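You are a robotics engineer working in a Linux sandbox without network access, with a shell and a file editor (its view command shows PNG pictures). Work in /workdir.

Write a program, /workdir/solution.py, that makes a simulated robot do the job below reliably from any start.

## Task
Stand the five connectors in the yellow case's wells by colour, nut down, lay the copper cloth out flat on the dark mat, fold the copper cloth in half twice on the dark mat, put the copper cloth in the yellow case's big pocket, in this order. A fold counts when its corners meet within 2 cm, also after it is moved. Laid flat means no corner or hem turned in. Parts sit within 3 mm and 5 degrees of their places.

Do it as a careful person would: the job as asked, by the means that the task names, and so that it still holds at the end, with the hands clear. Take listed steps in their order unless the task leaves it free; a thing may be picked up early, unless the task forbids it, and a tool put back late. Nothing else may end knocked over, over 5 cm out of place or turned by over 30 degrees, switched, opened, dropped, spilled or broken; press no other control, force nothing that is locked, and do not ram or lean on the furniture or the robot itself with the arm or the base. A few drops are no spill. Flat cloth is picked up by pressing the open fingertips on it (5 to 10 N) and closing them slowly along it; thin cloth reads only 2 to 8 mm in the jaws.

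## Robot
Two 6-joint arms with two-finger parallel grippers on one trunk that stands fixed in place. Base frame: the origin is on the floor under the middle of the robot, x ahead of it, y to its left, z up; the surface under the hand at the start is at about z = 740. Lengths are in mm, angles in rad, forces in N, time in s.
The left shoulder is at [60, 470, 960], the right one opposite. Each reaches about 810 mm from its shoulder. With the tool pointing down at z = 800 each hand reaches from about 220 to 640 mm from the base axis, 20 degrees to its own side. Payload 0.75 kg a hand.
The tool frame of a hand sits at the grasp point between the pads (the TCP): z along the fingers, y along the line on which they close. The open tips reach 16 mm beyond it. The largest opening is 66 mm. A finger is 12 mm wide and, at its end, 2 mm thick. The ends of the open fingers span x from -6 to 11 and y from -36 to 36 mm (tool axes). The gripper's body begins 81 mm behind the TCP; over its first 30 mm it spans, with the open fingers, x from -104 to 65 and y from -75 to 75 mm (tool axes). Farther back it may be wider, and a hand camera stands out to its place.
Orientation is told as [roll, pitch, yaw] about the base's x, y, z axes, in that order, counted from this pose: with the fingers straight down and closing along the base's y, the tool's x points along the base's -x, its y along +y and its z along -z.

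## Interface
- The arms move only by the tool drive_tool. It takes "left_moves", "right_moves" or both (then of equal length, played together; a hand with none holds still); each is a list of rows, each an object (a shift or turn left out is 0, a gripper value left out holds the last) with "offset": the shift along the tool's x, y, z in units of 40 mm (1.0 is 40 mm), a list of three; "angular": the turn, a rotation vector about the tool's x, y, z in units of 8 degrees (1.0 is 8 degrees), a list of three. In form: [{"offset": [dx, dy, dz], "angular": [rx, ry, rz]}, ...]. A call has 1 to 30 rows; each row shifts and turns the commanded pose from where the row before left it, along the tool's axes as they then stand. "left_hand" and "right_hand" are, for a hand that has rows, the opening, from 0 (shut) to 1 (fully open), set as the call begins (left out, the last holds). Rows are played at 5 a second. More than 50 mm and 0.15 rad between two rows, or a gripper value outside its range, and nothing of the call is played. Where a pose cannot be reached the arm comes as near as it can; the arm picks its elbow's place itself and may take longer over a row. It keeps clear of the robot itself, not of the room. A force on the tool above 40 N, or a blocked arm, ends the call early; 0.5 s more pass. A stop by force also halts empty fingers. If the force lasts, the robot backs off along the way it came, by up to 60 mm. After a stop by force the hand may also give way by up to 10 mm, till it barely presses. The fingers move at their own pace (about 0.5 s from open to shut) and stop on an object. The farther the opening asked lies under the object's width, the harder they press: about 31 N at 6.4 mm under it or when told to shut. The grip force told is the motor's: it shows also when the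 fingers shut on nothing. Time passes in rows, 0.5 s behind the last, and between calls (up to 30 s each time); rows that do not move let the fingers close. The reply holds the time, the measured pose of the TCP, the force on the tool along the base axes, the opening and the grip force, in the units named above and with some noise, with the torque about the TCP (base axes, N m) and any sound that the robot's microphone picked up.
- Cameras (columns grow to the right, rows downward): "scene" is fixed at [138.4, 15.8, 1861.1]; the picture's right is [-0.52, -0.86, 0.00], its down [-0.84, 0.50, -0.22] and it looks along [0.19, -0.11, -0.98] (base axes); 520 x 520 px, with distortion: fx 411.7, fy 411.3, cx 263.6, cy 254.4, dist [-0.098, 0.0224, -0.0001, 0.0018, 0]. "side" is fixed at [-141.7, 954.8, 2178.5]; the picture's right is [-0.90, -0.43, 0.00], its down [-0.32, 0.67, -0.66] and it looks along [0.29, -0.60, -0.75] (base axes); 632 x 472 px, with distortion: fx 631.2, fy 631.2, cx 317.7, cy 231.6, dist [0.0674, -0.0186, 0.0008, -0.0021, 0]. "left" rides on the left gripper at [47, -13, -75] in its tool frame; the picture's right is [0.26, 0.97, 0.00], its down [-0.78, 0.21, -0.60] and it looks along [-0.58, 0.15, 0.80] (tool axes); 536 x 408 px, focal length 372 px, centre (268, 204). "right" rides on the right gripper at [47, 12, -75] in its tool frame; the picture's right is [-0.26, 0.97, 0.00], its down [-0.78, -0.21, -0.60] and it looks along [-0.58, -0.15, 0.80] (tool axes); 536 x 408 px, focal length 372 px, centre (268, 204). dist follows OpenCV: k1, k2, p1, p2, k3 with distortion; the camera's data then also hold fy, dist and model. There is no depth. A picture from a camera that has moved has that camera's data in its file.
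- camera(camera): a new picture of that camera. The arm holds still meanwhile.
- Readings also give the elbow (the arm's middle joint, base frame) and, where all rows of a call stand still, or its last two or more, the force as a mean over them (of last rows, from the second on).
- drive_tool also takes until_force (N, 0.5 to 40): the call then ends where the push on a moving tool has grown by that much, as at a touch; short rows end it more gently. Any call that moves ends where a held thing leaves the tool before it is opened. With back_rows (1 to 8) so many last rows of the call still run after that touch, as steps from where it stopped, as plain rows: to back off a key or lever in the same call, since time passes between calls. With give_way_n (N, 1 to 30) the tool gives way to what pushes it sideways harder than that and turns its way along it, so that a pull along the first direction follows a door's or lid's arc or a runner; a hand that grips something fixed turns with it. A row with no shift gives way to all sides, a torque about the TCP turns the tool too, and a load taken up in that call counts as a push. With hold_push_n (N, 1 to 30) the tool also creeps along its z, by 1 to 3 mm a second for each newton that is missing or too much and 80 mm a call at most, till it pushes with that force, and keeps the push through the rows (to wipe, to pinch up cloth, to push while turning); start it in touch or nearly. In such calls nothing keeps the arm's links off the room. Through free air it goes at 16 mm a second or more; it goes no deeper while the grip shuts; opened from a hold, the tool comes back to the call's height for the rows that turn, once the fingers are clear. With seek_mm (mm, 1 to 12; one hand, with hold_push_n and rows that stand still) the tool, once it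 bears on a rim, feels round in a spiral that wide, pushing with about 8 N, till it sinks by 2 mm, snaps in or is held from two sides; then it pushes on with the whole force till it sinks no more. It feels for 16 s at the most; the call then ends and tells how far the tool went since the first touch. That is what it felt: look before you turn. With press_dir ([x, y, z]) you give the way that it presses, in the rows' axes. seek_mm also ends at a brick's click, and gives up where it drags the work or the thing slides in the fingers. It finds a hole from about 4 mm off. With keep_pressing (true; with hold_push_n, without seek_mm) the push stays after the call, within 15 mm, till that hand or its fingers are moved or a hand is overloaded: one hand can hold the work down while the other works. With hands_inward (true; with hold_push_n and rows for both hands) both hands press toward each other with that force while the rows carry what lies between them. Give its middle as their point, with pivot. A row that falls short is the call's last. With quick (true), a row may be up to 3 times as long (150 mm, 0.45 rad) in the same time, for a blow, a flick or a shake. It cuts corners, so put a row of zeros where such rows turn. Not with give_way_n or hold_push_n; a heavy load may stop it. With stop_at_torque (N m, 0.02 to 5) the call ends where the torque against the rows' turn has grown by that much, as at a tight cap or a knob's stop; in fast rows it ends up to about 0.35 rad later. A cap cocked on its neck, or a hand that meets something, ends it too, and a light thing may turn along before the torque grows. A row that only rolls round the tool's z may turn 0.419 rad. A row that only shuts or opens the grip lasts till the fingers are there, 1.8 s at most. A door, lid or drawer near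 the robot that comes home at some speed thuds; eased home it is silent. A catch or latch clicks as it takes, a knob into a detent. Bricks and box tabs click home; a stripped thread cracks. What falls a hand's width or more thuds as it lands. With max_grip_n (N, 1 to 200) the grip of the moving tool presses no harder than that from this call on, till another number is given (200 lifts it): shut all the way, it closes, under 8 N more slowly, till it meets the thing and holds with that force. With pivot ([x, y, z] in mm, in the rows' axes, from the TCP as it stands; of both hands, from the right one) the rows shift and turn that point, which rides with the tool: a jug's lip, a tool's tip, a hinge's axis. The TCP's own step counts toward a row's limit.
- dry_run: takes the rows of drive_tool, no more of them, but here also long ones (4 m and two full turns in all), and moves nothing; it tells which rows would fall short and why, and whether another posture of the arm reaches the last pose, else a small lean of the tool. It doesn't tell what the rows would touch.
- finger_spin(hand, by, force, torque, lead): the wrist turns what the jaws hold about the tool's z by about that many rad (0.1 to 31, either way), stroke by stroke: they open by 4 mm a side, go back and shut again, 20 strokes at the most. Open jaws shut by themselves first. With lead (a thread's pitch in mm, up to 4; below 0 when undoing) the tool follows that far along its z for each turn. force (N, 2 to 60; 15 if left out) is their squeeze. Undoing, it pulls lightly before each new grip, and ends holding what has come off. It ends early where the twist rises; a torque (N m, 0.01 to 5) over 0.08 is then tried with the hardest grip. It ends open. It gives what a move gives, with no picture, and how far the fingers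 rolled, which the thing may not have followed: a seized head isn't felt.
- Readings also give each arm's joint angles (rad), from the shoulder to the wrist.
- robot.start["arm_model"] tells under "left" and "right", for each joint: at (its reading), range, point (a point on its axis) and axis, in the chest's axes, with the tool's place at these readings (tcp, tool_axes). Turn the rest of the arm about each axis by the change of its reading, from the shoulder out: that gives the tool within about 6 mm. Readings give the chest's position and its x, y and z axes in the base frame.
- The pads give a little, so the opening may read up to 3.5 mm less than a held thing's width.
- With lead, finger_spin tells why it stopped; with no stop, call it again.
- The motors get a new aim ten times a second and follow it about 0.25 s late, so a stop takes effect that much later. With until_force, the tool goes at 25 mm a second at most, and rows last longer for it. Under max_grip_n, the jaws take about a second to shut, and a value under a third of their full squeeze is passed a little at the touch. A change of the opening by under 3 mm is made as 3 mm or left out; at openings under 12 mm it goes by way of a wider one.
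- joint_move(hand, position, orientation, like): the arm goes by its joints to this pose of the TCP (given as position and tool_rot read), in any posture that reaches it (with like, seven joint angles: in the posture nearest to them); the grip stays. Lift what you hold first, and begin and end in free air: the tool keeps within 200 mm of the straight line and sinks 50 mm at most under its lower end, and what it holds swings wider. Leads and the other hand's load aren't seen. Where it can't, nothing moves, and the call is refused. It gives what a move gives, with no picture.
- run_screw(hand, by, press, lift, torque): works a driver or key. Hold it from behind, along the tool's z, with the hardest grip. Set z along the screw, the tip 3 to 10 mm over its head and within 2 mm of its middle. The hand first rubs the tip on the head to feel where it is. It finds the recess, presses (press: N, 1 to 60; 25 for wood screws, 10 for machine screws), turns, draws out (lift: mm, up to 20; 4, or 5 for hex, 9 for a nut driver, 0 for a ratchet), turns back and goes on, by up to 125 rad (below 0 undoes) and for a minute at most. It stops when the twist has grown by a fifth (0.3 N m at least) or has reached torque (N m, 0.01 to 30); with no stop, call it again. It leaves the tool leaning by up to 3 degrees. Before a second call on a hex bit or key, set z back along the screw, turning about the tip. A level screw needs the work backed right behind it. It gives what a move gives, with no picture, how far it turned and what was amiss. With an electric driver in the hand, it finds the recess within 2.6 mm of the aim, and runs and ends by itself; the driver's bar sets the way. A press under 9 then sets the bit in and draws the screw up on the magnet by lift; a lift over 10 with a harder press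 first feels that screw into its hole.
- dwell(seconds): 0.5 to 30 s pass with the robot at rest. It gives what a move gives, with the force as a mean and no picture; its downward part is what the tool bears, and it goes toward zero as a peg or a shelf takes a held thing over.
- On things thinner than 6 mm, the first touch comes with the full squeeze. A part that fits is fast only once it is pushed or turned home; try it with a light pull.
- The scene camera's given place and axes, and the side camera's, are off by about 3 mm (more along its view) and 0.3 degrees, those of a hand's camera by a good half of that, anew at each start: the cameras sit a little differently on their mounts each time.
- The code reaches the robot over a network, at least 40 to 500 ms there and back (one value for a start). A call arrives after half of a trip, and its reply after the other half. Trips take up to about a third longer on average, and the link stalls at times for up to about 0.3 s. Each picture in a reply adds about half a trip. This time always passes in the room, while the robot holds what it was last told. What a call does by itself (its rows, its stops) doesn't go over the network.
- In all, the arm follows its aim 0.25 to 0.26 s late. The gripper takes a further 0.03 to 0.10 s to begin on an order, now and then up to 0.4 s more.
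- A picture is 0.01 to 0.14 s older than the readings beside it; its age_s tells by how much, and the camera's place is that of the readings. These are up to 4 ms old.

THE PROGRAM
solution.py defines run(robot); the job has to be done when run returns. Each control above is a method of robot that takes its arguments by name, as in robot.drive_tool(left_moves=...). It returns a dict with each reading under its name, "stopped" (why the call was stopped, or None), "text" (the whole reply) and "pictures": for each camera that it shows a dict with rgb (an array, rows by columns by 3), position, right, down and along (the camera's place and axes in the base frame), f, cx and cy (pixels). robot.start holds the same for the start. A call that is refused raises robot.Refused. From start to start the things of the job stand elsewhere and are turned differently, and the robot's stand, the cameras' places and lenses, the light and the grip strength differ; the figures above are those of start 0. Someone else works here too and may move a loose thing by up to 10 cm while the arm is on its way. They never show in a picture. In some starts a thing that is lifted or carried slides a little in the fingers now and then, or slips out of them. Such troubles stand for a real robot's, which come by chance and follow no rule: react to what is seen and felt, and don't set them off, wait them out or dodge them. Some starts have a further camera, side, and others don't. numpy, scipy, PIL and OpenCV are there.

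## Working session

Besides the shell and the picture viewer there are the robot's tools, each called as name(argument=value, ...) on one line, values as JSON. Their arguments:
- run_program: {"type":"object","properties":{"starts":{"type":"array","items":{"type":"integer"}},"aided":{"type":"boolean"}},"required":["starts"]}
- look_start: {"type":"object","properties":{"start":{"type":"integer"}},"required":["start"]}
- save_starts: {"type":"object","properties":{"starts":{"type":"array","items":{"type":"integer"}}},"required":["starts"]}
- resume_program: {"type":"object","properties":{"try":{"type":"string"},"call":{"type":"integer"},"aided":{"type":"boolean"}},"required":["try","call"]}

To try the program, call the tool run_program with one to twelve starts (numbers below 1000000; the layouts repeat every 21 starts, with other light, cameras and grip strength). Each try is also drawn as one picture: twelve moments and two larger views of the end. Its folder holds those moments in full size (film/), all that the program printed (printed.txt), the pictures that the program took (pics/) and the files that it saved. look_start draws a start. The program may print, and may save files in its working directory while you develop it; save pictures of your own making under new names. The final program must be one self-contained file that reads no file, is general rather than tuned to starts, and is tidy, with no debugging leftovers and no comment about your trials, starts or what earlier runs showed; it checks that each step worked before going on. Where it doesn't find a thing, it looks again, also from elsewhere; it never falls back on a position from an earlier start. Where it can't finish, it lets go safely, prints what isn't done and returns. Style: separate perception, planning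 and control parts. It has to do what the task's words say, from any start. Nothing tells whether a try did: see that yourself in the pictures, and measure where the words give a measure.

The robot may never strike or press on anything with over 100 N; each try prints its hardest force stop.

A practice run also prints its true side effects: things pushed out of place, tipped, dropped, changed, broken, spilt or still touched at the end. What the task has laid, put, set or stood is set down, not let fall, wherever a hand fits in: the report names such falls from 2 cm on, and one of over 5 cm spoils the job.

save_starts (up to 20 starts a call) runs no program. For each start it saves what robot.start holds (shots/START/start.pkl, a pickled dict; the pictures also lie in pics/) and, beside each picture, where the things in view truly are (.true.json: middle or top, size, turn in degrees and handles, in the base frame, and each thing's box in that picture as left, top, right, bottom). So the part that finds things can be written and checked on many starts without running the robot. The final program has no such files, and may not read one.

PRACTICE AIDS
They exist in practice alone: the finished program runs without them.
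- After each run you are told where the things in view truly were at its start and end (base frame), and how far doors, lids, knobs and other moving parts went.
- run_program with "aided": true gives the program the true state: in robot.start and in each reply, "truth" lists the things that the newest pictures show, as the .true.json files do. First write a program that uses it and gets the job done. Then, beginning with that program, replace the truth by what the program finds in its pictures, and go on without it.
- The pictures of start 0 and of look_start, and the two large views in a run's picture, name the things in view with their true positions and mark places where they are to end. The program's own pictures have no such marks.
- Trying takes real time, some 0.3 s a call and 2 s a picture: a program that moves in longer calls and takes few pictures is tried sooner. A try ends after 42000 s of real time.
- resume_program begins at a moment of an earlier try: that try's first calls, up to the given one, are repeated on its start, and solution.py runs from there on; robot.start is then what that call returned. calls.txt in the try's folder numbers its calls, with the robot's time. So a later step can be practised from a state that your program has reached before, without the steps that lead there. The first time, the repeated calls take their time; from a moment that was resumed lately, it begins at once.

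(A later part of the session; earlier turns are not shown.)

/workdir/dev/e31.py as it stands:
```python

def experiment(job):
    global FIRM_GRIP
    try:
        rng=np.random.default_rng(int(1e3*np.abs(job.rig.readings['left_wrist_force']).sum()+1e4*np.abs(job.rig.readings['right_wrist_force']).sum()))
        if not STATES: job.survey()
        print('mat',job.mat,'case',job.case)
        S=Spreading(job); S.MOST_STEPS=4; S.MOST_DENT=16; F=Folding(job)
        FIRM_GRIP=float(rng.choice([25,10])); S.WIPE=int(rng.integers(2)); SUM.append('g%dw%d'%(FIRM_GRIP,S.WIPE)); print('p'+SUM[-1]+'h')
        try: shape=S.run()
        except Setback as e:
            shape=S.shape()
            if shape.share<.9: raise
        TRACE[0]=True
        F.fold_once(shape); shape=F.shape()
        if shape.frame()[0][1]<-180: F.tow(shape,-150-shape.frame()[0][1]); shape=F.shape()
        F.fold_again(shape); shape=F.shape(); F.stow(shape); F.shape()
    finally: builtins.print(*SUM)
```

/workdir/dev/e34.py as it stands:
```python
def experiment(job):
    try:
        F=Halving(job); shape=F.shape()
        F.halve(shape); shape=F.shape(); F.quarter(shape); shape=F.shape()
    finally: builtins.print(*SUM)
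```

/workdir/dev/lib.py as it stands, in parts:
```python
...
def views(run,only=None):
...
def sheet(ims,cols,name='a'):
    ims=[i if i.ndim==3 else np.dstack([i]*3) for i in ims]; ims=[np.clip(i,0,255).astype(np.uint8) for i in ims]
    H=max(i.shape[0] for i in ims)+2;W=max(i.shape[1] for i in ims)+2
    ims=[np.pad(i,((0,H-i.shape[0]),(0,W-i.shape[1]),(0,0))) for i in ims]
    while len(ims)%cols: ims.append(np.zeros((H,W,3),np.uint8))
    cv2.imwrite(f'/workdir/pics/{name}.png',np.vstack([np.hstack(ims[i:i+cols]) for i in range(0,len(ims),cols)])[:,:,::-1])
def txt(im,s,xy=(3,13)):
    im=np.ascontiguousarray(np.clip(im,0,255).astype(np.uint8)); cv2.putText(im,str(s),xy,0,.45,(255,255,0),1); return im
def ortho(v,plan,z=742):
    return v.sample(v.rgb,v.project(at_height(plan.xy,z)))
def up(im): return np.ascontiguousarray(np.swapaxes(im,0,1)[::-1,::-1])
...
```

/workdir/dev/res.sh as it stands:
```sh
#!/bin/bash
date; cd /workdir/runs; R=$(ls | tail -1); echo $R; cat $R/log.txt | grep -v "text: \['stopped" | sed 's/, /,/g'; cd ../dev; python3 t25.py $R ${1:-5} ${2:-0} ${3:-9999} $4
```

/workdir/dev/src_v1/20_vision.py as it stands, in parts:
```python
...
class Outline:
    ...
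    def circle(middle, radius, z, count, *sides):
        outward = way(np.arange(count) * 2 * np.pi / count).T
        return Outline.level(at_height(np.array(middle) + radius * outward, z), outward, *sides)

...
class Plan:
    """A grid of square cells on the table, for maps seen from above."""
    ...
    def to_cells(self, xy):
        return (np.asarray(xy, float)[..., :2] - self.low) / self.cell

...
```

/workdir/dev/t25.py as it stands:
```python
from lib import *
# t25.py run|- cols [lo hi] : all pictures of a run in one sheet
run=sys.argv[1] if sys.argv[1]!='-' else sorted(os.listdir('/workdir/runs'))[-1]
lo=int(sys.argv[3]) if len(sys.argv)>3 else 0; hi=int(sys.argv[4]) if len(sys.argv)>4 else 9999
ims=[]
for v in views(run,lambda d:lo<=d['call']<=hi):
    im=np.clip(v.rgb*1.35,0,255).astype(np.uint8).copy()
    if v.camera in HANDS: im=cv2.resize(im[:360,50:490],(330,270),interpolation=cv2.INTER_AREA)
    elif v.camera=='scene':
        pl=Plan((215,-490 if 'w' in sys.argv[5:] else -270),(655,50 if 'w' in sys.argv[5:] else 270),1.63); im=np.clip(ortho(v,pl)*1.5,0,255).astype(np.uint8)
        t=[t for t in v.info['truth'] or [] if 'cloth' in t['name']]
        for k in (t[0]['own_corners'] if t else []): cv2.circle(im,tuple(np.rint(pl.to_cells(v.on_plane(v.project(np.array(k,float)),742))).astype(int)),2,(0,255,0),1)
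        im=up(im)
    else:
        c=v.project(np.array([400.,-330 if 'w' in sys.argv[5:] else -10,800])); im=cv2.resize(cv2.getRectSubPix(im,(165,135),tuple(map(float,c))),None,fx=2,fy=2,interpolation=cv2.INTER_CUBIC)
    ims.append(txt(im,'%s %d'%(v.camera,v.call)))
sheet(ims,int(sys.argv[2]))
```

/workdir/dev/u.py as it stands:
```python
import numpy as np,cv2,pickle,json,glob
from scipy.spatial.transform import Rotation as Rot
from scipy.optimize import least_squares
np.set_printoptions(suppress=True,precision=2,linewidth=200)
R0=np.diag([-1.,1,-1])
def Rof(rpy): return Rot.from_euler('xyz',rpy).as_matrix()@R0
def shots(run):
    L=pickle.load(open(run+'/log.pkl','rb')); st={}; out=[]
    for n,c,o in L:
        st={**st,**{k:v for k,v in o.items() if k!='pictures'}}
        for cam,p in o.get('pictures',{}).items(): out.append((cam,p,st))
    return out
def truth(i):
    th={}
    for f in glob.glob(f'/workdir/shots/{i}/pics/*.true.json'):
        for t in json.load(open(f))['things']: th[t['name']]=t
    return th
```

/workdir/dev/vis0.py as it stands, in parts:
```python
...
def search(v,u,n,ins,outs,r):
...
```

```bash
cd /workdir/dev; ./res.sh 6 120 999
```

```text
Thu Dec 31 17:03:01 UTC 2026
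054_start12
resumed ('051_start12',103) 210.1 210.1
[104] SHAPE 1.032/0.98 len 460 h 226 true [[286,-156,750],[607,-148,743],[608,166,748],[285,160,747]]
      frame [[286,-166],[612,-153],[616,165],[288,164]] [327,318,329,330] ['Tip([291,-159],-130,f8)','Tip([607,-148],-42,f6)']
      MEET xy 316 xyz 316
[104] HALVE 
   hems [0,-3] [0,2]
   touch 42 l miss[1,-1,1] at[453,150] yaw -91 lean 0 r miss[2,2,-1] at[451,-144] yaw 89 lean 0
   [115] down l g41.9 at[453,150,2]  | r g41.6 at[451,-144,0] 
   [119] shut l g2.3 at[454,149,2]  | r g2.2 at[452,-142,1] 
[121] hang t=240 gaps 2.3 2.1 ([[547,-160,759],[552,-154,764],[563,164,759],[540,154,758]],0.1,920.0)
[124] low t=245 gaps 2.2 2.1 ([[481,-162,743],[483,-156,744],[481,164,748],[480,159,743]],0.49,781.0)
[131] SHAPE 0.524/0.5 len 368 h 142 true [[467,-162,743],[469,-156,744],[464,164,748],[464,160,743]]
      frame [[313,-166],[477,-166],[475,165],[309,158]] [164,331,166,324] ['Tip([469,-161],-33,f9)','Tip([469,161],38,f7)']
      MEET xy 6 xyz 6
[131] QUARTER 
   hems [0,0]
   touch 42 r miss[2,1,1] at[475,1] yaw 1 lean 17
   peeled [-6,-6,0]
   hems [2,0] [-1,0]
   touch 42 l miss[1,-1,3] at[328,-5] yaw 1 lean 36 r miss[3,1,0] at[480,1] yaw 1 lean 19
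   [154] down l g42.3 at[328,-5,8]  | r g42.4 at[480,1,3] 
   [158] shut l g5.5 at[330,-10,8]  | r g1.8 at[483,0,3] 
[160] hang t=306 gaps 1.9 1.8 ([[474,102,753],[456,97,754],[465,127,757],[473,110,755]],0.08,914.0)
[163] low t=311 gaps 1.9 1.7 ([[475,25,744],[468,16,743],[478,27,749],[482,25,744]],0.24,777.0)
  [168] text: ["left hand out of reach,approached as far as the arm can: row 3 (row 3: the arm would meet the robot's body; short by 11.0 mm and 0.0 rad)"]
  [169] text: ["left hand out of reach,approached as far as the arm can: row 1 (row 1: the arm would meet the robot's body; short by 40.0 mm and 0.0 rad)"]
[170] SHAPE 0.271/0.25 len 232 h 117 true [[473,11,744],[469,1,743],[472,11,749],[477,11,745]]
      frame [[316,-149],[477,-158],[482,16],[312,16]] [161,174,170,165] ['Tip([476,10],46,f8)','Tip([321,-143],-130,f7)','Tip([472,-153],-41,f7)','Tip([316,11],128,f7)']
      MEET xy 13 xyz 13
```

View /workdir/pics/a.png

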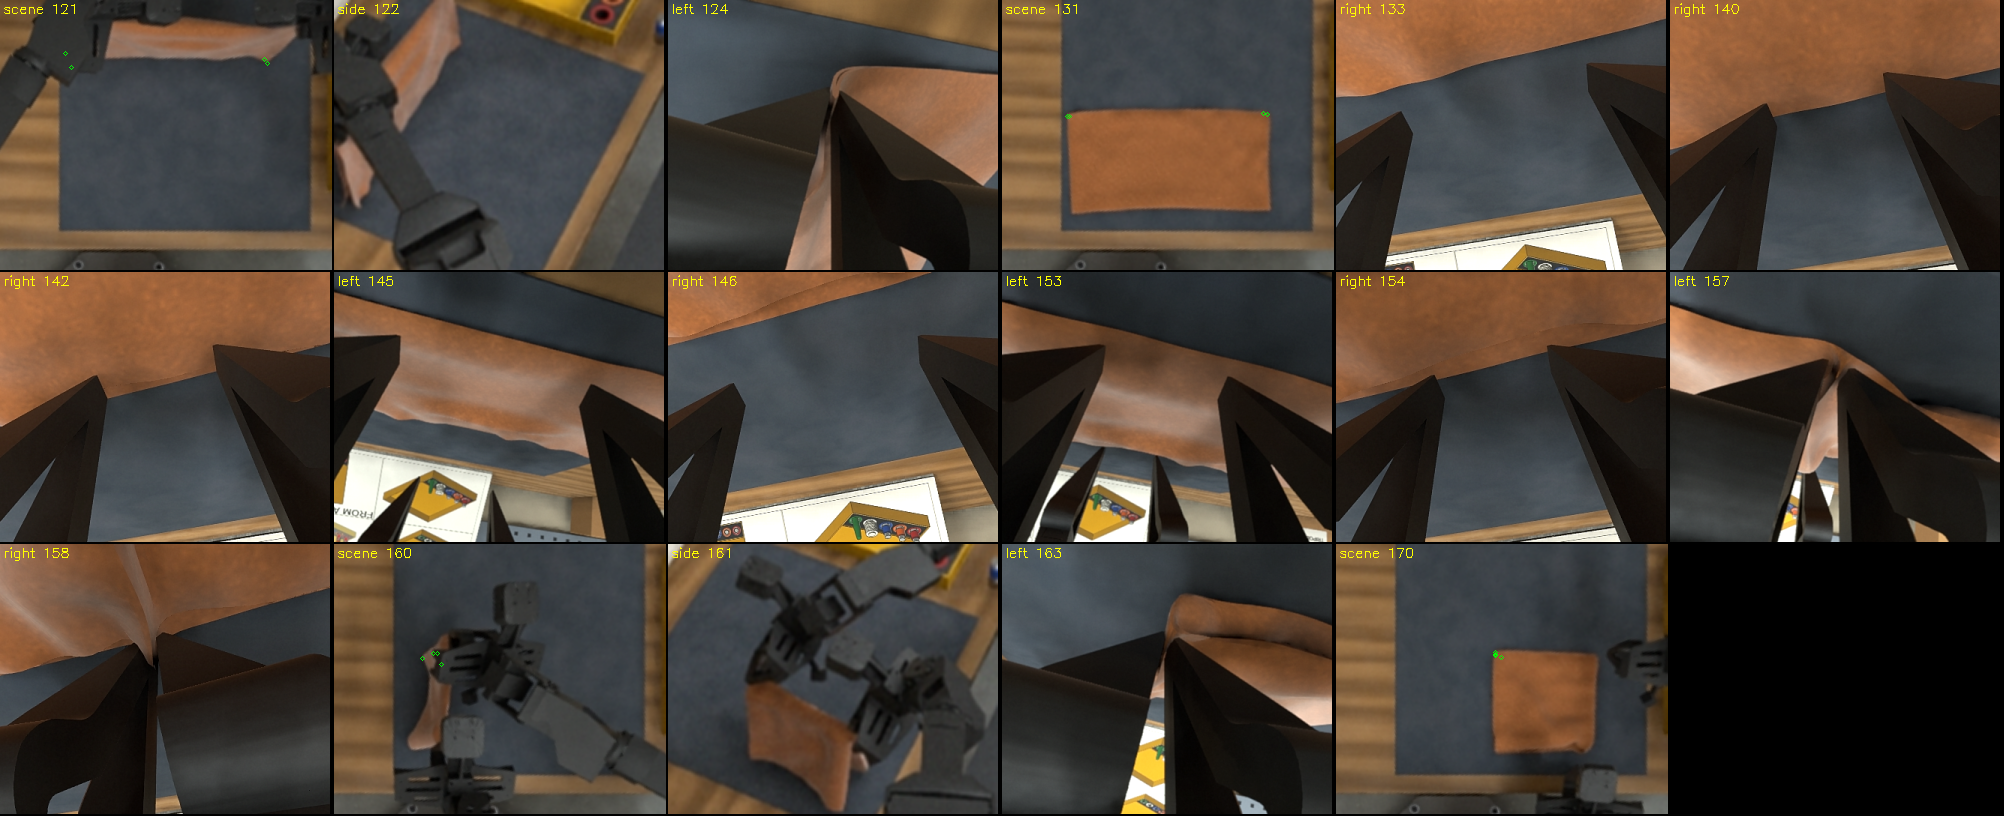

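```bash
cd /workdir/dev; cat > t35.py <<'E'
from lib import *
# t35.py prefix n [starts]: scene pictures of the spreading, with true corners
import re
ims=[]; n=int(sys.argv[2])
for run in sorted(glob.glob('/workdir/runs/%s_*'%sys.argv[1]),key=lambda r:int(r.split('start')[1])):
    s=run.split('start')[1]
    if sys.argv[3:] and s not in sys.argv[3:]: continue
    log=open(run+'/log.txt').read(); m=re.search(r'\[(\d+)\] (FOLD_ONCE|HALVE)',log); hi=int(m.group(1)) if m else 9999
    steps=[(int(a),b) for a,b in re.findall(r'\[(\d+)\] (DRAW_OUT|LAY_TRIANGLE|LAY_BY_EDGE|BRUSH|[A-Z_]{4,}) ',log) if b!='SHAPE']
    vs=views(os.path.basename(run),lambda d:d['camera']=='scene' and 40<d['call']<=hi)[1:n+1]; row=[]
    for v in vs:
        pl=Plan((230,-270),(680,300),2.3); im=np.clip(ortho(v,pl)*1.5,0,255).astype(np.uint8)
        t=[t for t in v.info['truth'] if 'cloth' in t['name']]
        for j,k in enumerate(t[0]['own_corners'] if t else []):
            cv2.circle(im,tuple(np.rint(pl.to_cells(k)).astype(int)),2,[(0,255,0),(0,255,255),(255,0,255),(255,255,255)][j],1)
        row.append(txt(up(im),'%s %d %s'%(s,v.call,([b for a,b in steps if a<v.call]or[''])[-1][:8])))
    ims+=row+[np.zeros((9,9,3))]*(n-len(row))
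sheet(ims,2*n if n<=4 else n)
E
python3 t35.py 051 4
```

```text
(no output)
```

View /workdir/pics/a.png

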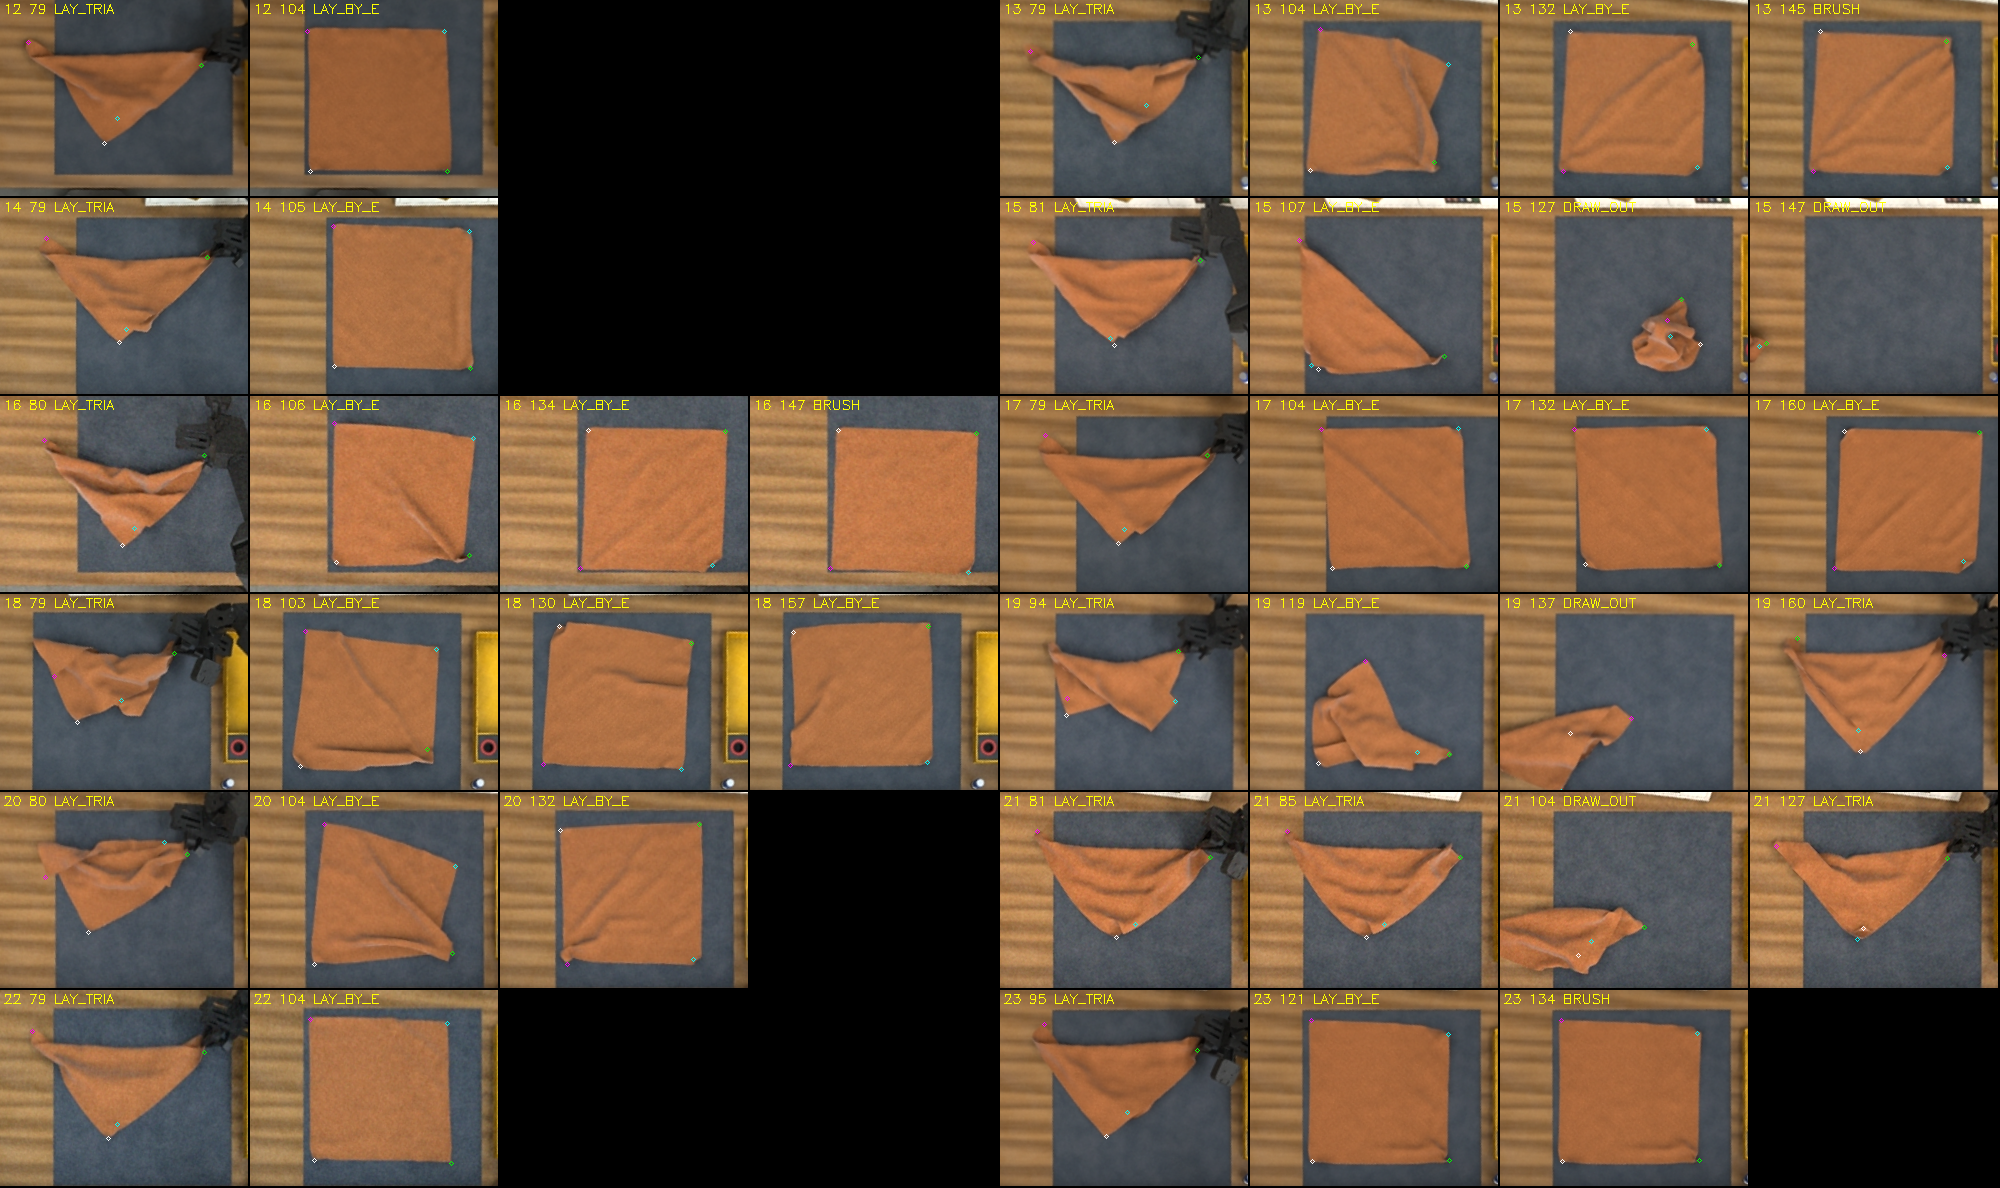

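```bash
cd /workdir; wc -l src/*.py dev/c5.py dev/c6.py dev/e31.py dev/e34.py dev/harness.py dev/build.py; cat src/80_cloth.py
```

```text
   263 src/10_geometry.py
   396 src/20_vision.py
   172 src/30_connectors.py
   176 src/35_cloth.py
    97 src/40_planning.py
   133 src/50_control.py
    77 src/60_survey.py
   188 src/70_seating.py
   425 src/80_cloth.py
    74 dev/c5.py
    72 dev/c6.py
    18 dev/e31.py
     5 dev/e34.py
    58 dev/harness.py
    10 dev/build.py
  2164 total


# Pinches, one after another till one holds: opening, depth inside the tip, push, tilt.
ONE_LAYER = [(38, 12, 5, 1.5 * DEG), (46, 16, 5, 1.5 * DEG), (56, 21, 6, 1 * DEG)]
TWO_LAYERS = [(48, 17, 5, 5 * DEG), (56, 21, 6, 5 * DEG)]
FOUR_LAYERS = [(48, 11, 5, 6 * DEG), (60, 18, 6, 6 * DEG)]
SIDE = {"left": 1, "right": -1}
SLOW_GRIP, FIRM_GRIP = 7.8, 25.0
SLOW_JAW_STEP = 1.65
SAME_FACE, OTHER_FACE = 1, -1


class Hold:
    """How a hand holds a tip: its yaw and lean at the pinch, the way to its outer finger,
    and where on the flat cloth the fingertips are, counted from the tip."""

    SLIP = 3.5

    def __init__(self, p, gap, tip):
        self.yaw, self.lean = p[3], p[4:]
        self.outer = left_of(way(p[3])) * np.sign(left_of(way(p[3])) @ tip.outward)
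        self.skew = wrap(heading(self.outer) - heading(tip.outward))
        offset = moved(frame_of(p), TIP * UP)[:2] - (gap / 2 - self.SLIP) * self.outer - tip.xy
        self.depth, self.aside = -offset @ tip.outward, offset @ left_of(tip.outward)

    def place(self, tip, face):
        """Where the fingertips are when the held tip lies there with that face up."""
        return tip.xy - self.depth * tip.outward + face * self.aside * left_of(tip.outward)

    def turn(self, outward, face):
        """The turn of the hand after which the held tip lies that way with that face up."""
        return wrap(heading(face * turned(outward, face * self.skew)) - heading(self.outer))


class Handling:
    """Takes, carries and lays the cloth."""

    # The fingers let go low and tilted outward: a tip that was bent upright would stay raised.
    LAY_TILT, LAY_HEIGHT = 0.6, 17.0

    def __init__(self, job):
        self.job, self.rig, self.arms = job, job.rig, job.rig.arms
        self.held = {}

    def shape(self):
        self.job.park(*(hand for hand in HANDS if hand not in self.held))
        shape = Shape.seen_in(self.rig.look("scene"))
        if shape is None:
            raise Setback("the cloth is not to be seen")
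        return shape

    def floor(self, hand, xy=None):
        """The height at which this hand meets what lies under the cloth."""
        z = MAT_Z if xy is None else support_z(xy, self.job.mat, self.job.case)
        return z + self.job.touch[HANDS.index(hand)]

    def holds(self, hand):
        return 0.9 < self.rig.gap(hand) < 20

    def tips(self, hand):
        return moved(self.rig.tool(hand), TIP * UP)

    def move(self, stations, **options):
        """Leads the hands through stations (hand: pose)."""
        stopped = self.rig.glide({hand: [station[hand] for station in stations] for hand in stations[0]}, **options)
        if stopped and stopped != OUT_OF_REACH:
            raise Setback(stopped)

    def carry(self, stations, **options):
        self.move(stations, **options)
        if not all(self.holds(hand) for hand in stations[0]):
            raise Setback("the cloth has left the fingers")

    def hover(self, poses):
        """Brings the open hands to these poses from above."""
        over = {hand: self.arms[hand].reaching(p[:2], 870, p[3], p[4:]) for hand, p in poses.items()}
        near = all(norm(self.rig.pose(hand)[:2] - p[:2]) < 75 for hand, p in poses.items())
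        self.move([over] * (not near) + [poses], pace=25 if near else 45, gaps=dict.fromkeys(poses, FULL_GAP), rest=1)

    def pinch_poses(self, spots, depth, tilt, leans):
        poses = {hand: pinch_pose(self.arms[hand], tip.flat(), self.floor(hand, tip.xy), depth, tilt, leans.get(hand, 0.0))
                 for hand, tip in spots.items()}
        if any(p is None for p in poses.values()):
            raise Setback("a corner is out of reach")
        return poses

    def locate(self, spots, poses):
        """Looks at each tip from two places over its pinch."""
        views = {hand: [] for hand in spots}
        for inward in (50, 0):
            self.hover({hand: backed(poses[hand], 50) - np.r_[inward * tip.outward + 14 * way(poses[hand][3]), 0, 0, 0, 0]
                        for hand, tip in spots.items()})
            for hand in spots:
                views[hand].append(self.rig.look(hand))
        found = {hand: tip_in_space(*views[hand], tip, self.floor(hand, tip.xy), 32) for hand, tip in spots.items()}
        if None in found.values():
            raise Setback("a corner is not where it was")
        return found

    def take(self, spots, pinches=ONE_LAYER, blind=(), leans=None):
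        """Pinches a tip with each hand. All but the blind hands take aim by their cameras."""
        spots, waiting, leans = dict(spots), list(spots), leans or {}
        for gap, depth, push, tilt in pinches:
            seeing = {hand: spots[hand] for hand in waiting if hand not in blind}
            if seeing:
                spots.update(self.locate(seeing, self.pinch_poses(seeing, depth, tilt, leans)))
            poses = self.pinch_poses({hand: spots[hand] for hand in waiting}, depth, tilt, leans)
            self.hover({hand: backed(p, 42) for hand, p in poses.items()})
            self.rig.descend(poses, [30, 20], backed)
            for hand in seeing:
                seen = tip_near(self.rig.look(hand), spots[hand], self.floor(hand, spots[hand].xy), 10) or spots[hand]
                poses[hand][:2] += seen.xy - spots[hand].xy
                spots[hand] = seen
            self.touch_down(poses, gap, push)
            self.held.update({hand: Hold(self.rig.pose(hand), gap, spots[hand].flat()) for hand in waiting})
            self.shut(waiting, push)
            waiting = [hand for hand in waiting if not self.holds(hand)]
            if not waiting:
                return spots
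            self.rig.still(waiting, 1, gaps=dict.fromkeys(waiting, 20))
            self.move([self.lift_off(waiting)], pace=15)
            if len(waiting) < len(spots) and blind:
                blind = HANDS
        raise Setback("the fingers get no hold on the cloth")

    def touch_down(self, poses, gap, push):
        """Presses the open fingertips down at these poses."""
        rig = self.rig
        for height in (12, 10, 9):
            rig.descend(poses, [height], gaps=dict.fromkeys(poses, gap))
            if all(norm(rig.pose(hand)[:2] - p[:2]) < 2.5 for hand, p in poses.items()):
                break
        rig.descend(poses, [3, -2])
        for _ in range(3):
            rig.still(poses, 4, hold_push_n=push)
            heights = {hand: rig.pose(hand)[2] - p[2] for hand, p in poses.items()}
            if max(heights.values()) < 6:
                break
        for hand, height in heights.items():
            self.job.touch[HANDS.index(hand)] += 0.3 * np.clip(height, -3, 3)

    def shut(self, hands, push):
        """Closes slowly. The hand moves so that its inner finger stands still and the outer one gathers the tip."""
        count = int(max(self.rig.gap(hand) for hand in hands) / 2 / SLOW_JAW_STEP) + 4
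        rows = {}
        for hand in hands:
            inward = -np.sign(self.rig.tool(hand)[:2, 1] @ self.held[hand].outer)
            runs = 3 + np.minimum(SLOW_JAW_STEP * np.arange(1, count + 1), self.rig.gap(hand) / 2)
            rows[hand] = [np.r_[0, 0, 0, 0, inward * step, 0] for step in np.diff(runs, prepend=0)]
        shut = dict.fromkeys(hands, 0)
        self.rig.drive(rows, gaps=shut, hold_push_n=push, max_grip_n=SLOW_GRIP)
        self.rig.still(hands, 2, gaps=shut, hold_push_n=push, max_grip_n=FIRM_GRIP)

    def station(self, places, height, turns, leans=None):
        """Poses with the fingertips that high over the mat, each hand turned from its yaw at the pinch."""
        poses = {}
        for hand, xy in places.items():
            arm = self.arms[hand]
            yaw = np.clip(self.held[hand].yaw + turns[hand], arm.bearing(xy) - 2.3, arm.bearing(xy) + 2.3)
            poses[hand] = arm.reaching(xy, self.floor(hand) + height, yaw, leans[hand] if leans else (0.0, 0.0))
        return poses

    def over(self, targets, face, height, tilt=0.0, shift=(0.0, 0.0)):
        """Poses that have the held tips over their targets, with that face up."""
        return self.station({hand: self.held[hand].place(tip, face) + shift for hand, tip in targets.items()}, height,
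                            {hand: self.held[hand].turn(tip.outward, face) for hand, tip in targets.items()},
                            {hand: -tilt * tip.outward for hand, tip in targets.items()})

    def lift_off(self, hands, height=30):
        return {hand: raised(self.rig.pose(hand), height) for hand in hands}

    def release(self, poses, gap=22):
        """Comes down to the poses, opens and draws the fingers back, so that nothing is taken along."""
        self.rig.descend(poses, [12, 5, 0])
        self.rig.still(poses, 1, gaps=dict.fromkeys(poses, gap))
        away = {hand: backed(p, 40) for hand, p in poses.items()}
        self.move([away, {hand: raised(p, 30) for hand, p in away.items()}], pace=12)
        for hand in poses:
            del self.held[hand]

    def lay_down(self, targets, face):
        self.release(self.over(targets, face, self.LAY_HEIGHT, self.LAY_TILT))

    def let_go(self):
        """Lowers whatever the hands still hold to the mat, and opens them."""
        holding = [hand for hand in self.held if self.holds(hand)]
        places = {hand: self.tips(hand)[:2] for hand in holding}
        if any(self.tips(hand)[2] > MAT_Z + 40 for hand in holding):
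            middle = np.mean(list(places.values()), 0)
            shift = np.clip((420, self.job.mat[1] / 2) - middle, -400, 400)
            turns = dict.fromkeys(holding, 0.0)
            places = {hand: xy + shift for hand, xy in places.items()}
            height = max(self.tips(hand)[2] for hand in holding) - MAT_Z
            self.rig.glide({hand: [self.station({hand: xy}, z, turns)[hand] for z in (max(height, 130), 30)]
                            for hand, xy in places.items()}, pace=20)
        self.rig.still(HANDS, 2, gaps=dict.fromkeys(HANDS, 40))
        self.held = {}


class Spreading(Handling):
    """Lays the cloth out flat."""

    MOST_STEPS = 8
    MOST_DENT = 10.0
    WIPE = True

    def run(self):
        """Gives the flat cloth's shape."""
        history = []
        for _ in range(self.MOST_STEPS):
            shape = self.shape()
            if is_square(shape) and lies_ready(shape, self.job.mat) and not shape.dents(self.MOST_DENT):
                return shape
            step = self.next_step(shape, history)
            history.append(step)
            try:
                step(shape)
            except Setback:
                self.let_go()
        raise Setback("the cloth does not come to lie flat")

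    def next_step(self, shape, history):
        if is_square(shape) and lies_ready(shape, self.job.mat) and history[-2:] != [self.brush] * 2:
            return self.brush
        return self.lay_again if shape.share > 0.68 else self.open_out

    def open_out(self, shape):
        """From a heap by way of a roll and a triangle, which show the corners one after the other."""
        self.take({"left": best_tip(self.arms["left"], shape)})
        face = min((SAME_FACE, OTHER_FACE), key=lambda face: abs(self.held["left"].yaw + self.held["left"].turn(way(np.pi / 2), face)))
        self.draw_out(shape.middle, face)
        tail = self.shape().farthest((0.0, -1.0))
        self.take({"right": tail})
        corner = self.lay_triangle({"left": face, "right": SAME_FACE})
        shape = self.shape()
        neighbours = [tip for tip in shape.tips() if abs(norm(tip.xy - corner.xy) - CLOTH_SIDE) < 35
                      and tip.xy[0] < corner.xy[0] - 120]
        if not neighbours:
            raise Setback("no second corner shows")
        self.lay_by_edge({**self.take({"left": neighbours[0]}), "right": corner}, SAME_FACE)

    def draw_out(self, start, face):
        """Hangs the cloth from the left hand and draws it out to the left: a corner ends up as its tail."""
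        x = max(340, self.job.mat[0] - 125)
        turn_by = self.held["left"].turn(way(np.pi / 2), face)

        def station(xy, height, share=1.0):
            return self.station({"left": xy}, height, {"left": share * turn_by})

        self.carry([self.lift_off(["left"]), station(start, 250, 0.4), station((x + 20, 180), 475, 0.8),
                    station((x, -75), 470)], pace=30, rest=4)
        self.carry([station((x, y), height) for y, height in ((-55, 390), (95, 250), (300, 60), (385, 30))], pace=24)

    def lay_triangle(self, faces):
        """Lifts the roll by both ends and lays it so that its loose corners point to the robot.

        The right hand keeps its corner. Gives where that lies.
        """
        half = norm(self.tips("left") - self.tips("right")) / 2 - 2
        outwards = {hand: np.array([0.0, SIDE[hand]]) for hand in HANDS}
        ends = {hand: Tip((545, self.job.mat[1] / 2 + 50) + (half + self.held[hand].depth) * outwards[hand], outwards[hand])
                for hand in HANDS}

        def over(shift, height, tilt=0.0):
            return {hand: self.over({hand: ends[hand]}, faces[hand], height, tilt, shift)[hand] for hand in HANDS}

        self.carry([self.lift_off(HANDS), over((-205, 80), 170), over((-250, 0), 290)], pace=24, rest=4)
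        self.carry([over((-235, 0), 215), over((-45, 0), 50, 0.3), over((0, 0), 26, 0.5)], pace=20)
        self.lay_down({"left": ends["left"]}, faces["left"])
        return ends["right"]

    def lay_again(self, shape):
        corners = shape.corners()
        spots = self.take(best_edge(self.arms, zip(corners, corners[1:] + corners[:1]), shape))
        self.lay_by_edge(spots, OTHER_FACE if turns_over(spots, shape) else SAME_FACE)

    def lay_by_edge(self, spots, face):
        """Hangs the cloth from two neighbouring corners and lays it toward the robot, its far hem dragging."""
        middle = cloth_place(self.job.mat)
        targets = {hand: Tip(middle + (-CLOTH_SIDE / 2, SIDE[hand] * CLOTH_SIDE / 2), (-1, SIDE[hand])) for hand in HANDS}

        def over(run, height, tilt=0.0):
            return self.over(targets, face, height, tilt, (run, 0))

        start, first = self.lift_off(HANDS), over(200, 300)
        half_way = {hand: (start[hand] + first[hand]) / 2 for hand in HANDS}
        self.carry([start, half_way, first, over(300, 345)], pace=25, rest=2)
        if self.WIPE:
            self.carry([over(run, height) for run, height in ((240, 270), (150, 215), (40, 215), (10, 345))], pace=28)
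        farthest = min(370, self.job.mat[0] + MAT_HALF - targets["left"].xy[0] - 18)
        self.carry([over(farthest, 340)], pace=25, rest=4)
        self.carry([over(*step) for step in ((farthest - 35, 285), (235, 262), (130, 190), (32, 80, 0.2), (4, 34, 0.45))], pace=20)
        self.lay_down(targets, face)

    def brush(self, shape):
        """One hand holds the cloth down; the other passes outward just above it and turns a flap back."""
        dent = shape.dents(self.MOST_DENT)[0]
        hand, other = HANDS if dent.xy[1] > shape.middle[1] else HANDS[::-1]
        arm = self.arms[hand]
        yaw = arm.bearing(dent.xy) + wrap(heading(dent.outward) - arm.bearing(dent.xy), np.pi)

        def over(run):
            return arm.reaching(dent.xy + run * dent.outward, self.floor(hand) + 5, yaw)

        spot = shape.middle - 45 * unit(dent.xy - shape.middle) + (0, 40 * SIDE[other])
        pin = self.arms[other].reaching(spot, self.floor(other), self.arms[other].bearing(spot))
        runs = np.linspace(-dent.flaw - 25, dent.flaw + 8, 4)
        self.hover({hand: raised(over(runs[0] - 12), 55), other: raised(pin, 55)})
        self.rig.descend({hand: over(runs[0] - 12), other: pin}, [40, 25, 10], gaps=dict.fromkeys(HANDS, 0))
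        self.rig.still([other], 4, hold_push_n=4, keep_pressing=True)
        self.rig.descend({hand: over(runs[0] - 6)}, [3])
        for run in runs:
            self.rig.descend({hand: over(run)}, [0])
        self.move([{hand: raised(over(runs[-1]), 55), other: raised(pin, 55)}], pace=15)


class Folding(Handling):
    """Folds the flat cloth twice and puts it into the pocket."""

    # The way of a fold is a low roof, so that the half that lies still stays: share of the way, and of it as height.
    ROOF = [(0.03, 0.05), (0.25, 0.27), (0.5, 0.42), (0.72, 0.30), (0.88, 0.18)]
    SIGHT = 40.0

    def sight(self, hand, tip, slack):
        """The target as the hand over it sees it; None if it doesn't."""
        return tip_near(self.rig.look(hand), Tip(tip.xy, tip.outward, rise=3), self.floor(hand), slack)

    def fold_once(self, shape):
        """Lays the far half on the near half."""
        near_right, far_right, far_left, near_left = (Tip(shape.farthest(tip.outward).xy, tip.outward)
                                                      for tip in corner_tips(shape.frame()))
        targets = {"left": near_left, "right": near_right}
        self.take({"left": far_left, "right": far_right})
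        starts = {hand: self.tips(hand)[:2] for hand in HANDS}
        ends = {hand: self.held[hand].place(tip, OTHER_FACE) for hand, tip in targets.items()}
        span = norm(sum(ends[hand] - starts[hand] for hand in HANDS)) / 2

        def station(share, rise):
            turns = {hand: min(1.0, 1.3 * share) * self.held[hand].turn(targets[hand].outward, OTHER_FACE) for hand in HANDS}
            leans = {hand: (1 - share) * turned(self.held[hand].lean, turns[hand])
                     - max(0.0, 2 * share - 1) * self.LAY_TILT * targets[hand].outward for hand in HANDS}
            return self.station({hand: starts[hand] + share * (ends[hand] - starts[hand]) for hand in HANDS},
                                rise * span + 4, turns, leans)

        self.carry([station(*step) for step in self.ROOF]
                   + [self.over(targets, OTHER_FACE, self.SIGHT, self.LAY_TILT, (8, 0))], pace=16, rest=1)
        self.targets = targets = {hand: self.sight(hand, tip, 20) or tip for hand, tip in targets.items()}
        self.lay_down(targets, OTHER_FACE)

    def tow(self, shape, way_to_go):
        """Draws the strip to the left by the middle of its left end."""
        far_left, near_left = shape.frame()[2:]
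        end = Tip((far_left + near_left) / 2, left_of(far_left - near_left))
        self.take({"left": end}, TWO_LAYERS, blind=["left"])
        target = {"left": end.shifted(way_to_go * end.outward)}
        self.carry([self.lift_off(["left"], 12), self.over(target, SAME_FACE, 25, self.LAY_TILT)], pace=10)
        self.lay_down(target, SAME_FACE)

    def fold_again(self, shape):
        """Lays the right half on the left half, after drawing the strip to where both hands reach its left end.

        The left hand has the loose corners, the right hand the end of the crease. They lean apart to make room.
        """
        near_right, far_right, far_left, near_left = corner_tips(shape.frame())
        along = unit(far_left.xy - far_right.xy)
        far_left.outward, far_right.outward = (unit(side * along - 0.42 * left_of(along)) for side in (1, -1))
        near_right, near_left = (Tip(shape.farthest(tip.outward).xy, tip.outward) for tip in (near_right, near_left))
        self.take({"left": near_right, "right": far_right}, TWO_LAYERS, blind=["right"], leans={"left": 0.3, "right": -0.24})
        draw = max(0.0, near_left.xy[1] - max(35, self.job.mat[1] + 40))
        targets = {"left": near_left.shifted(-draw * along), "right": far_left.shifted(-draw * along)}
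        starts = {hand: self.tips(hand)[:2] for hand in HANDS}

        def station(short, height, share):
            """The hands that far short of their landing."""
            turns = {hand: share * self.held[hand].turn(targets[hand].outward, OTHER_FACE) for hand in HANDS}
            leans = {"left": (1 - share) * self.held["left"].lean - share * self.LAY_TILT * targets["left"].outward,
                     "right": (1 - share) * self.held["right"].lean + share * np.array([0.0, 0.3])}
            return self.station({hand: self.held[hand].place(targets[hand], OTHER_FACE) - short * along for hand in HANDS},
                                height, turns, leans)

        span = (self.held["left"].place(targets["left"], OTHER_FACE) - starts["left"]) @ along + draw
        self.carry([self.lift_off(HANDS, 20), station(0.88 * span - 0.85 * draw, 70, 0.1), station(0.75 * span, 140, 0.2),
                    station(0.5 * span, 0.44 * span, 0.6), station(0.3 * span, 0.31 * span, 0.9),
                    station(30, self.SIGHT + 8, 1.0)], pace=16, rest=1)
        for slack, short in ((45, 8), (14, None)):
            seen = self.sight("left", targets["left"], slack)
            if seen is None:
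                raise Setback("the corner to fold onto does not show")
            targets = {hand: tip.shifted(seen.xy - targets["left"].xy) for hand, tip in targets.items()}
            if short:
                self.rig.settle(station(short, self.SIGHT - 5, 1.0))
        self.targets = targets
        self.rig.settle(station(0, self.LAY_HEIGHT + 16, 1.0))
        self.release({"left": station(0, self.LAY_HEIGHT + 4, 1.0)["left"]})
        self.job.park("left")
        self.smooth_down("right", targets["right"])

    def smooth_down(self, hand, tip):
        """Lays a tip that the hand can't tilt for: it lets go upright and strokes the tip outward."""
        self.rig.descend(self.over({hand: tip}, OTHER_FACE, 22), [10, 0])
        self.rig.still([hand], 1, gaps={hand: 26})
        away = self.over({hand: tip}, OTHER_FACE, 28, shift=40 * tip.outward)
        self.move([away, {hand: raised(away[hand], 50)}], pace=12)
        del self.held[hand]

    def stow(self, shape):
        """Takes the packet by the middle of its last fold, where no layer can be missed, and tows it into the pocket."""
        near_right, far_right = shape.frame()[:2]
        spine = Tip((near_right + far_right) / 2, left_of(near_right - far_right))
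        spine = self.take({"right": spine}, FOUR_LAYERS, blind=["right"])["right"]
        start = self.tips("right")[:2]
        middle, inward = placed(self.job.case, POCKET_MIDDLE), way(self.job.case[2] - np.pi / 2)
        wall = middle - CASE_HALF[1] * inward + 18 * left_of(inward)
        slant = wrap(heading(wall - start) - heading(inward))

        def station(xy, height, swing, tilt=0.0):
            return self.station({"right": xy}, height, {"right": self.held["right"].turn(turned(inward, swing), SAME_FACE)},
                                {"right": -tilt * inward})

        bend = wall - 25 * inward
        self.carry([self.lift_off(["right"], 15), station(start + 0.4 * (bend - start), 30, 0.45 * slant),
                    station(bend, 65, 0.7 * slant), station(wall + 40 * inward, 65, 0.4 * slant),
                    station(wall + 90 * inward - 6 * left_of(inward), 50, 0.25 * slant),
                    station(wall + 165 * inward - 14 * left_of(inward), 28, 0.1 * slant)], pace=12)
        self.release(station(wall + 172 * inward - 14 * left_of(inward), 16, 0.1 * slant, 0.3), 30)
```

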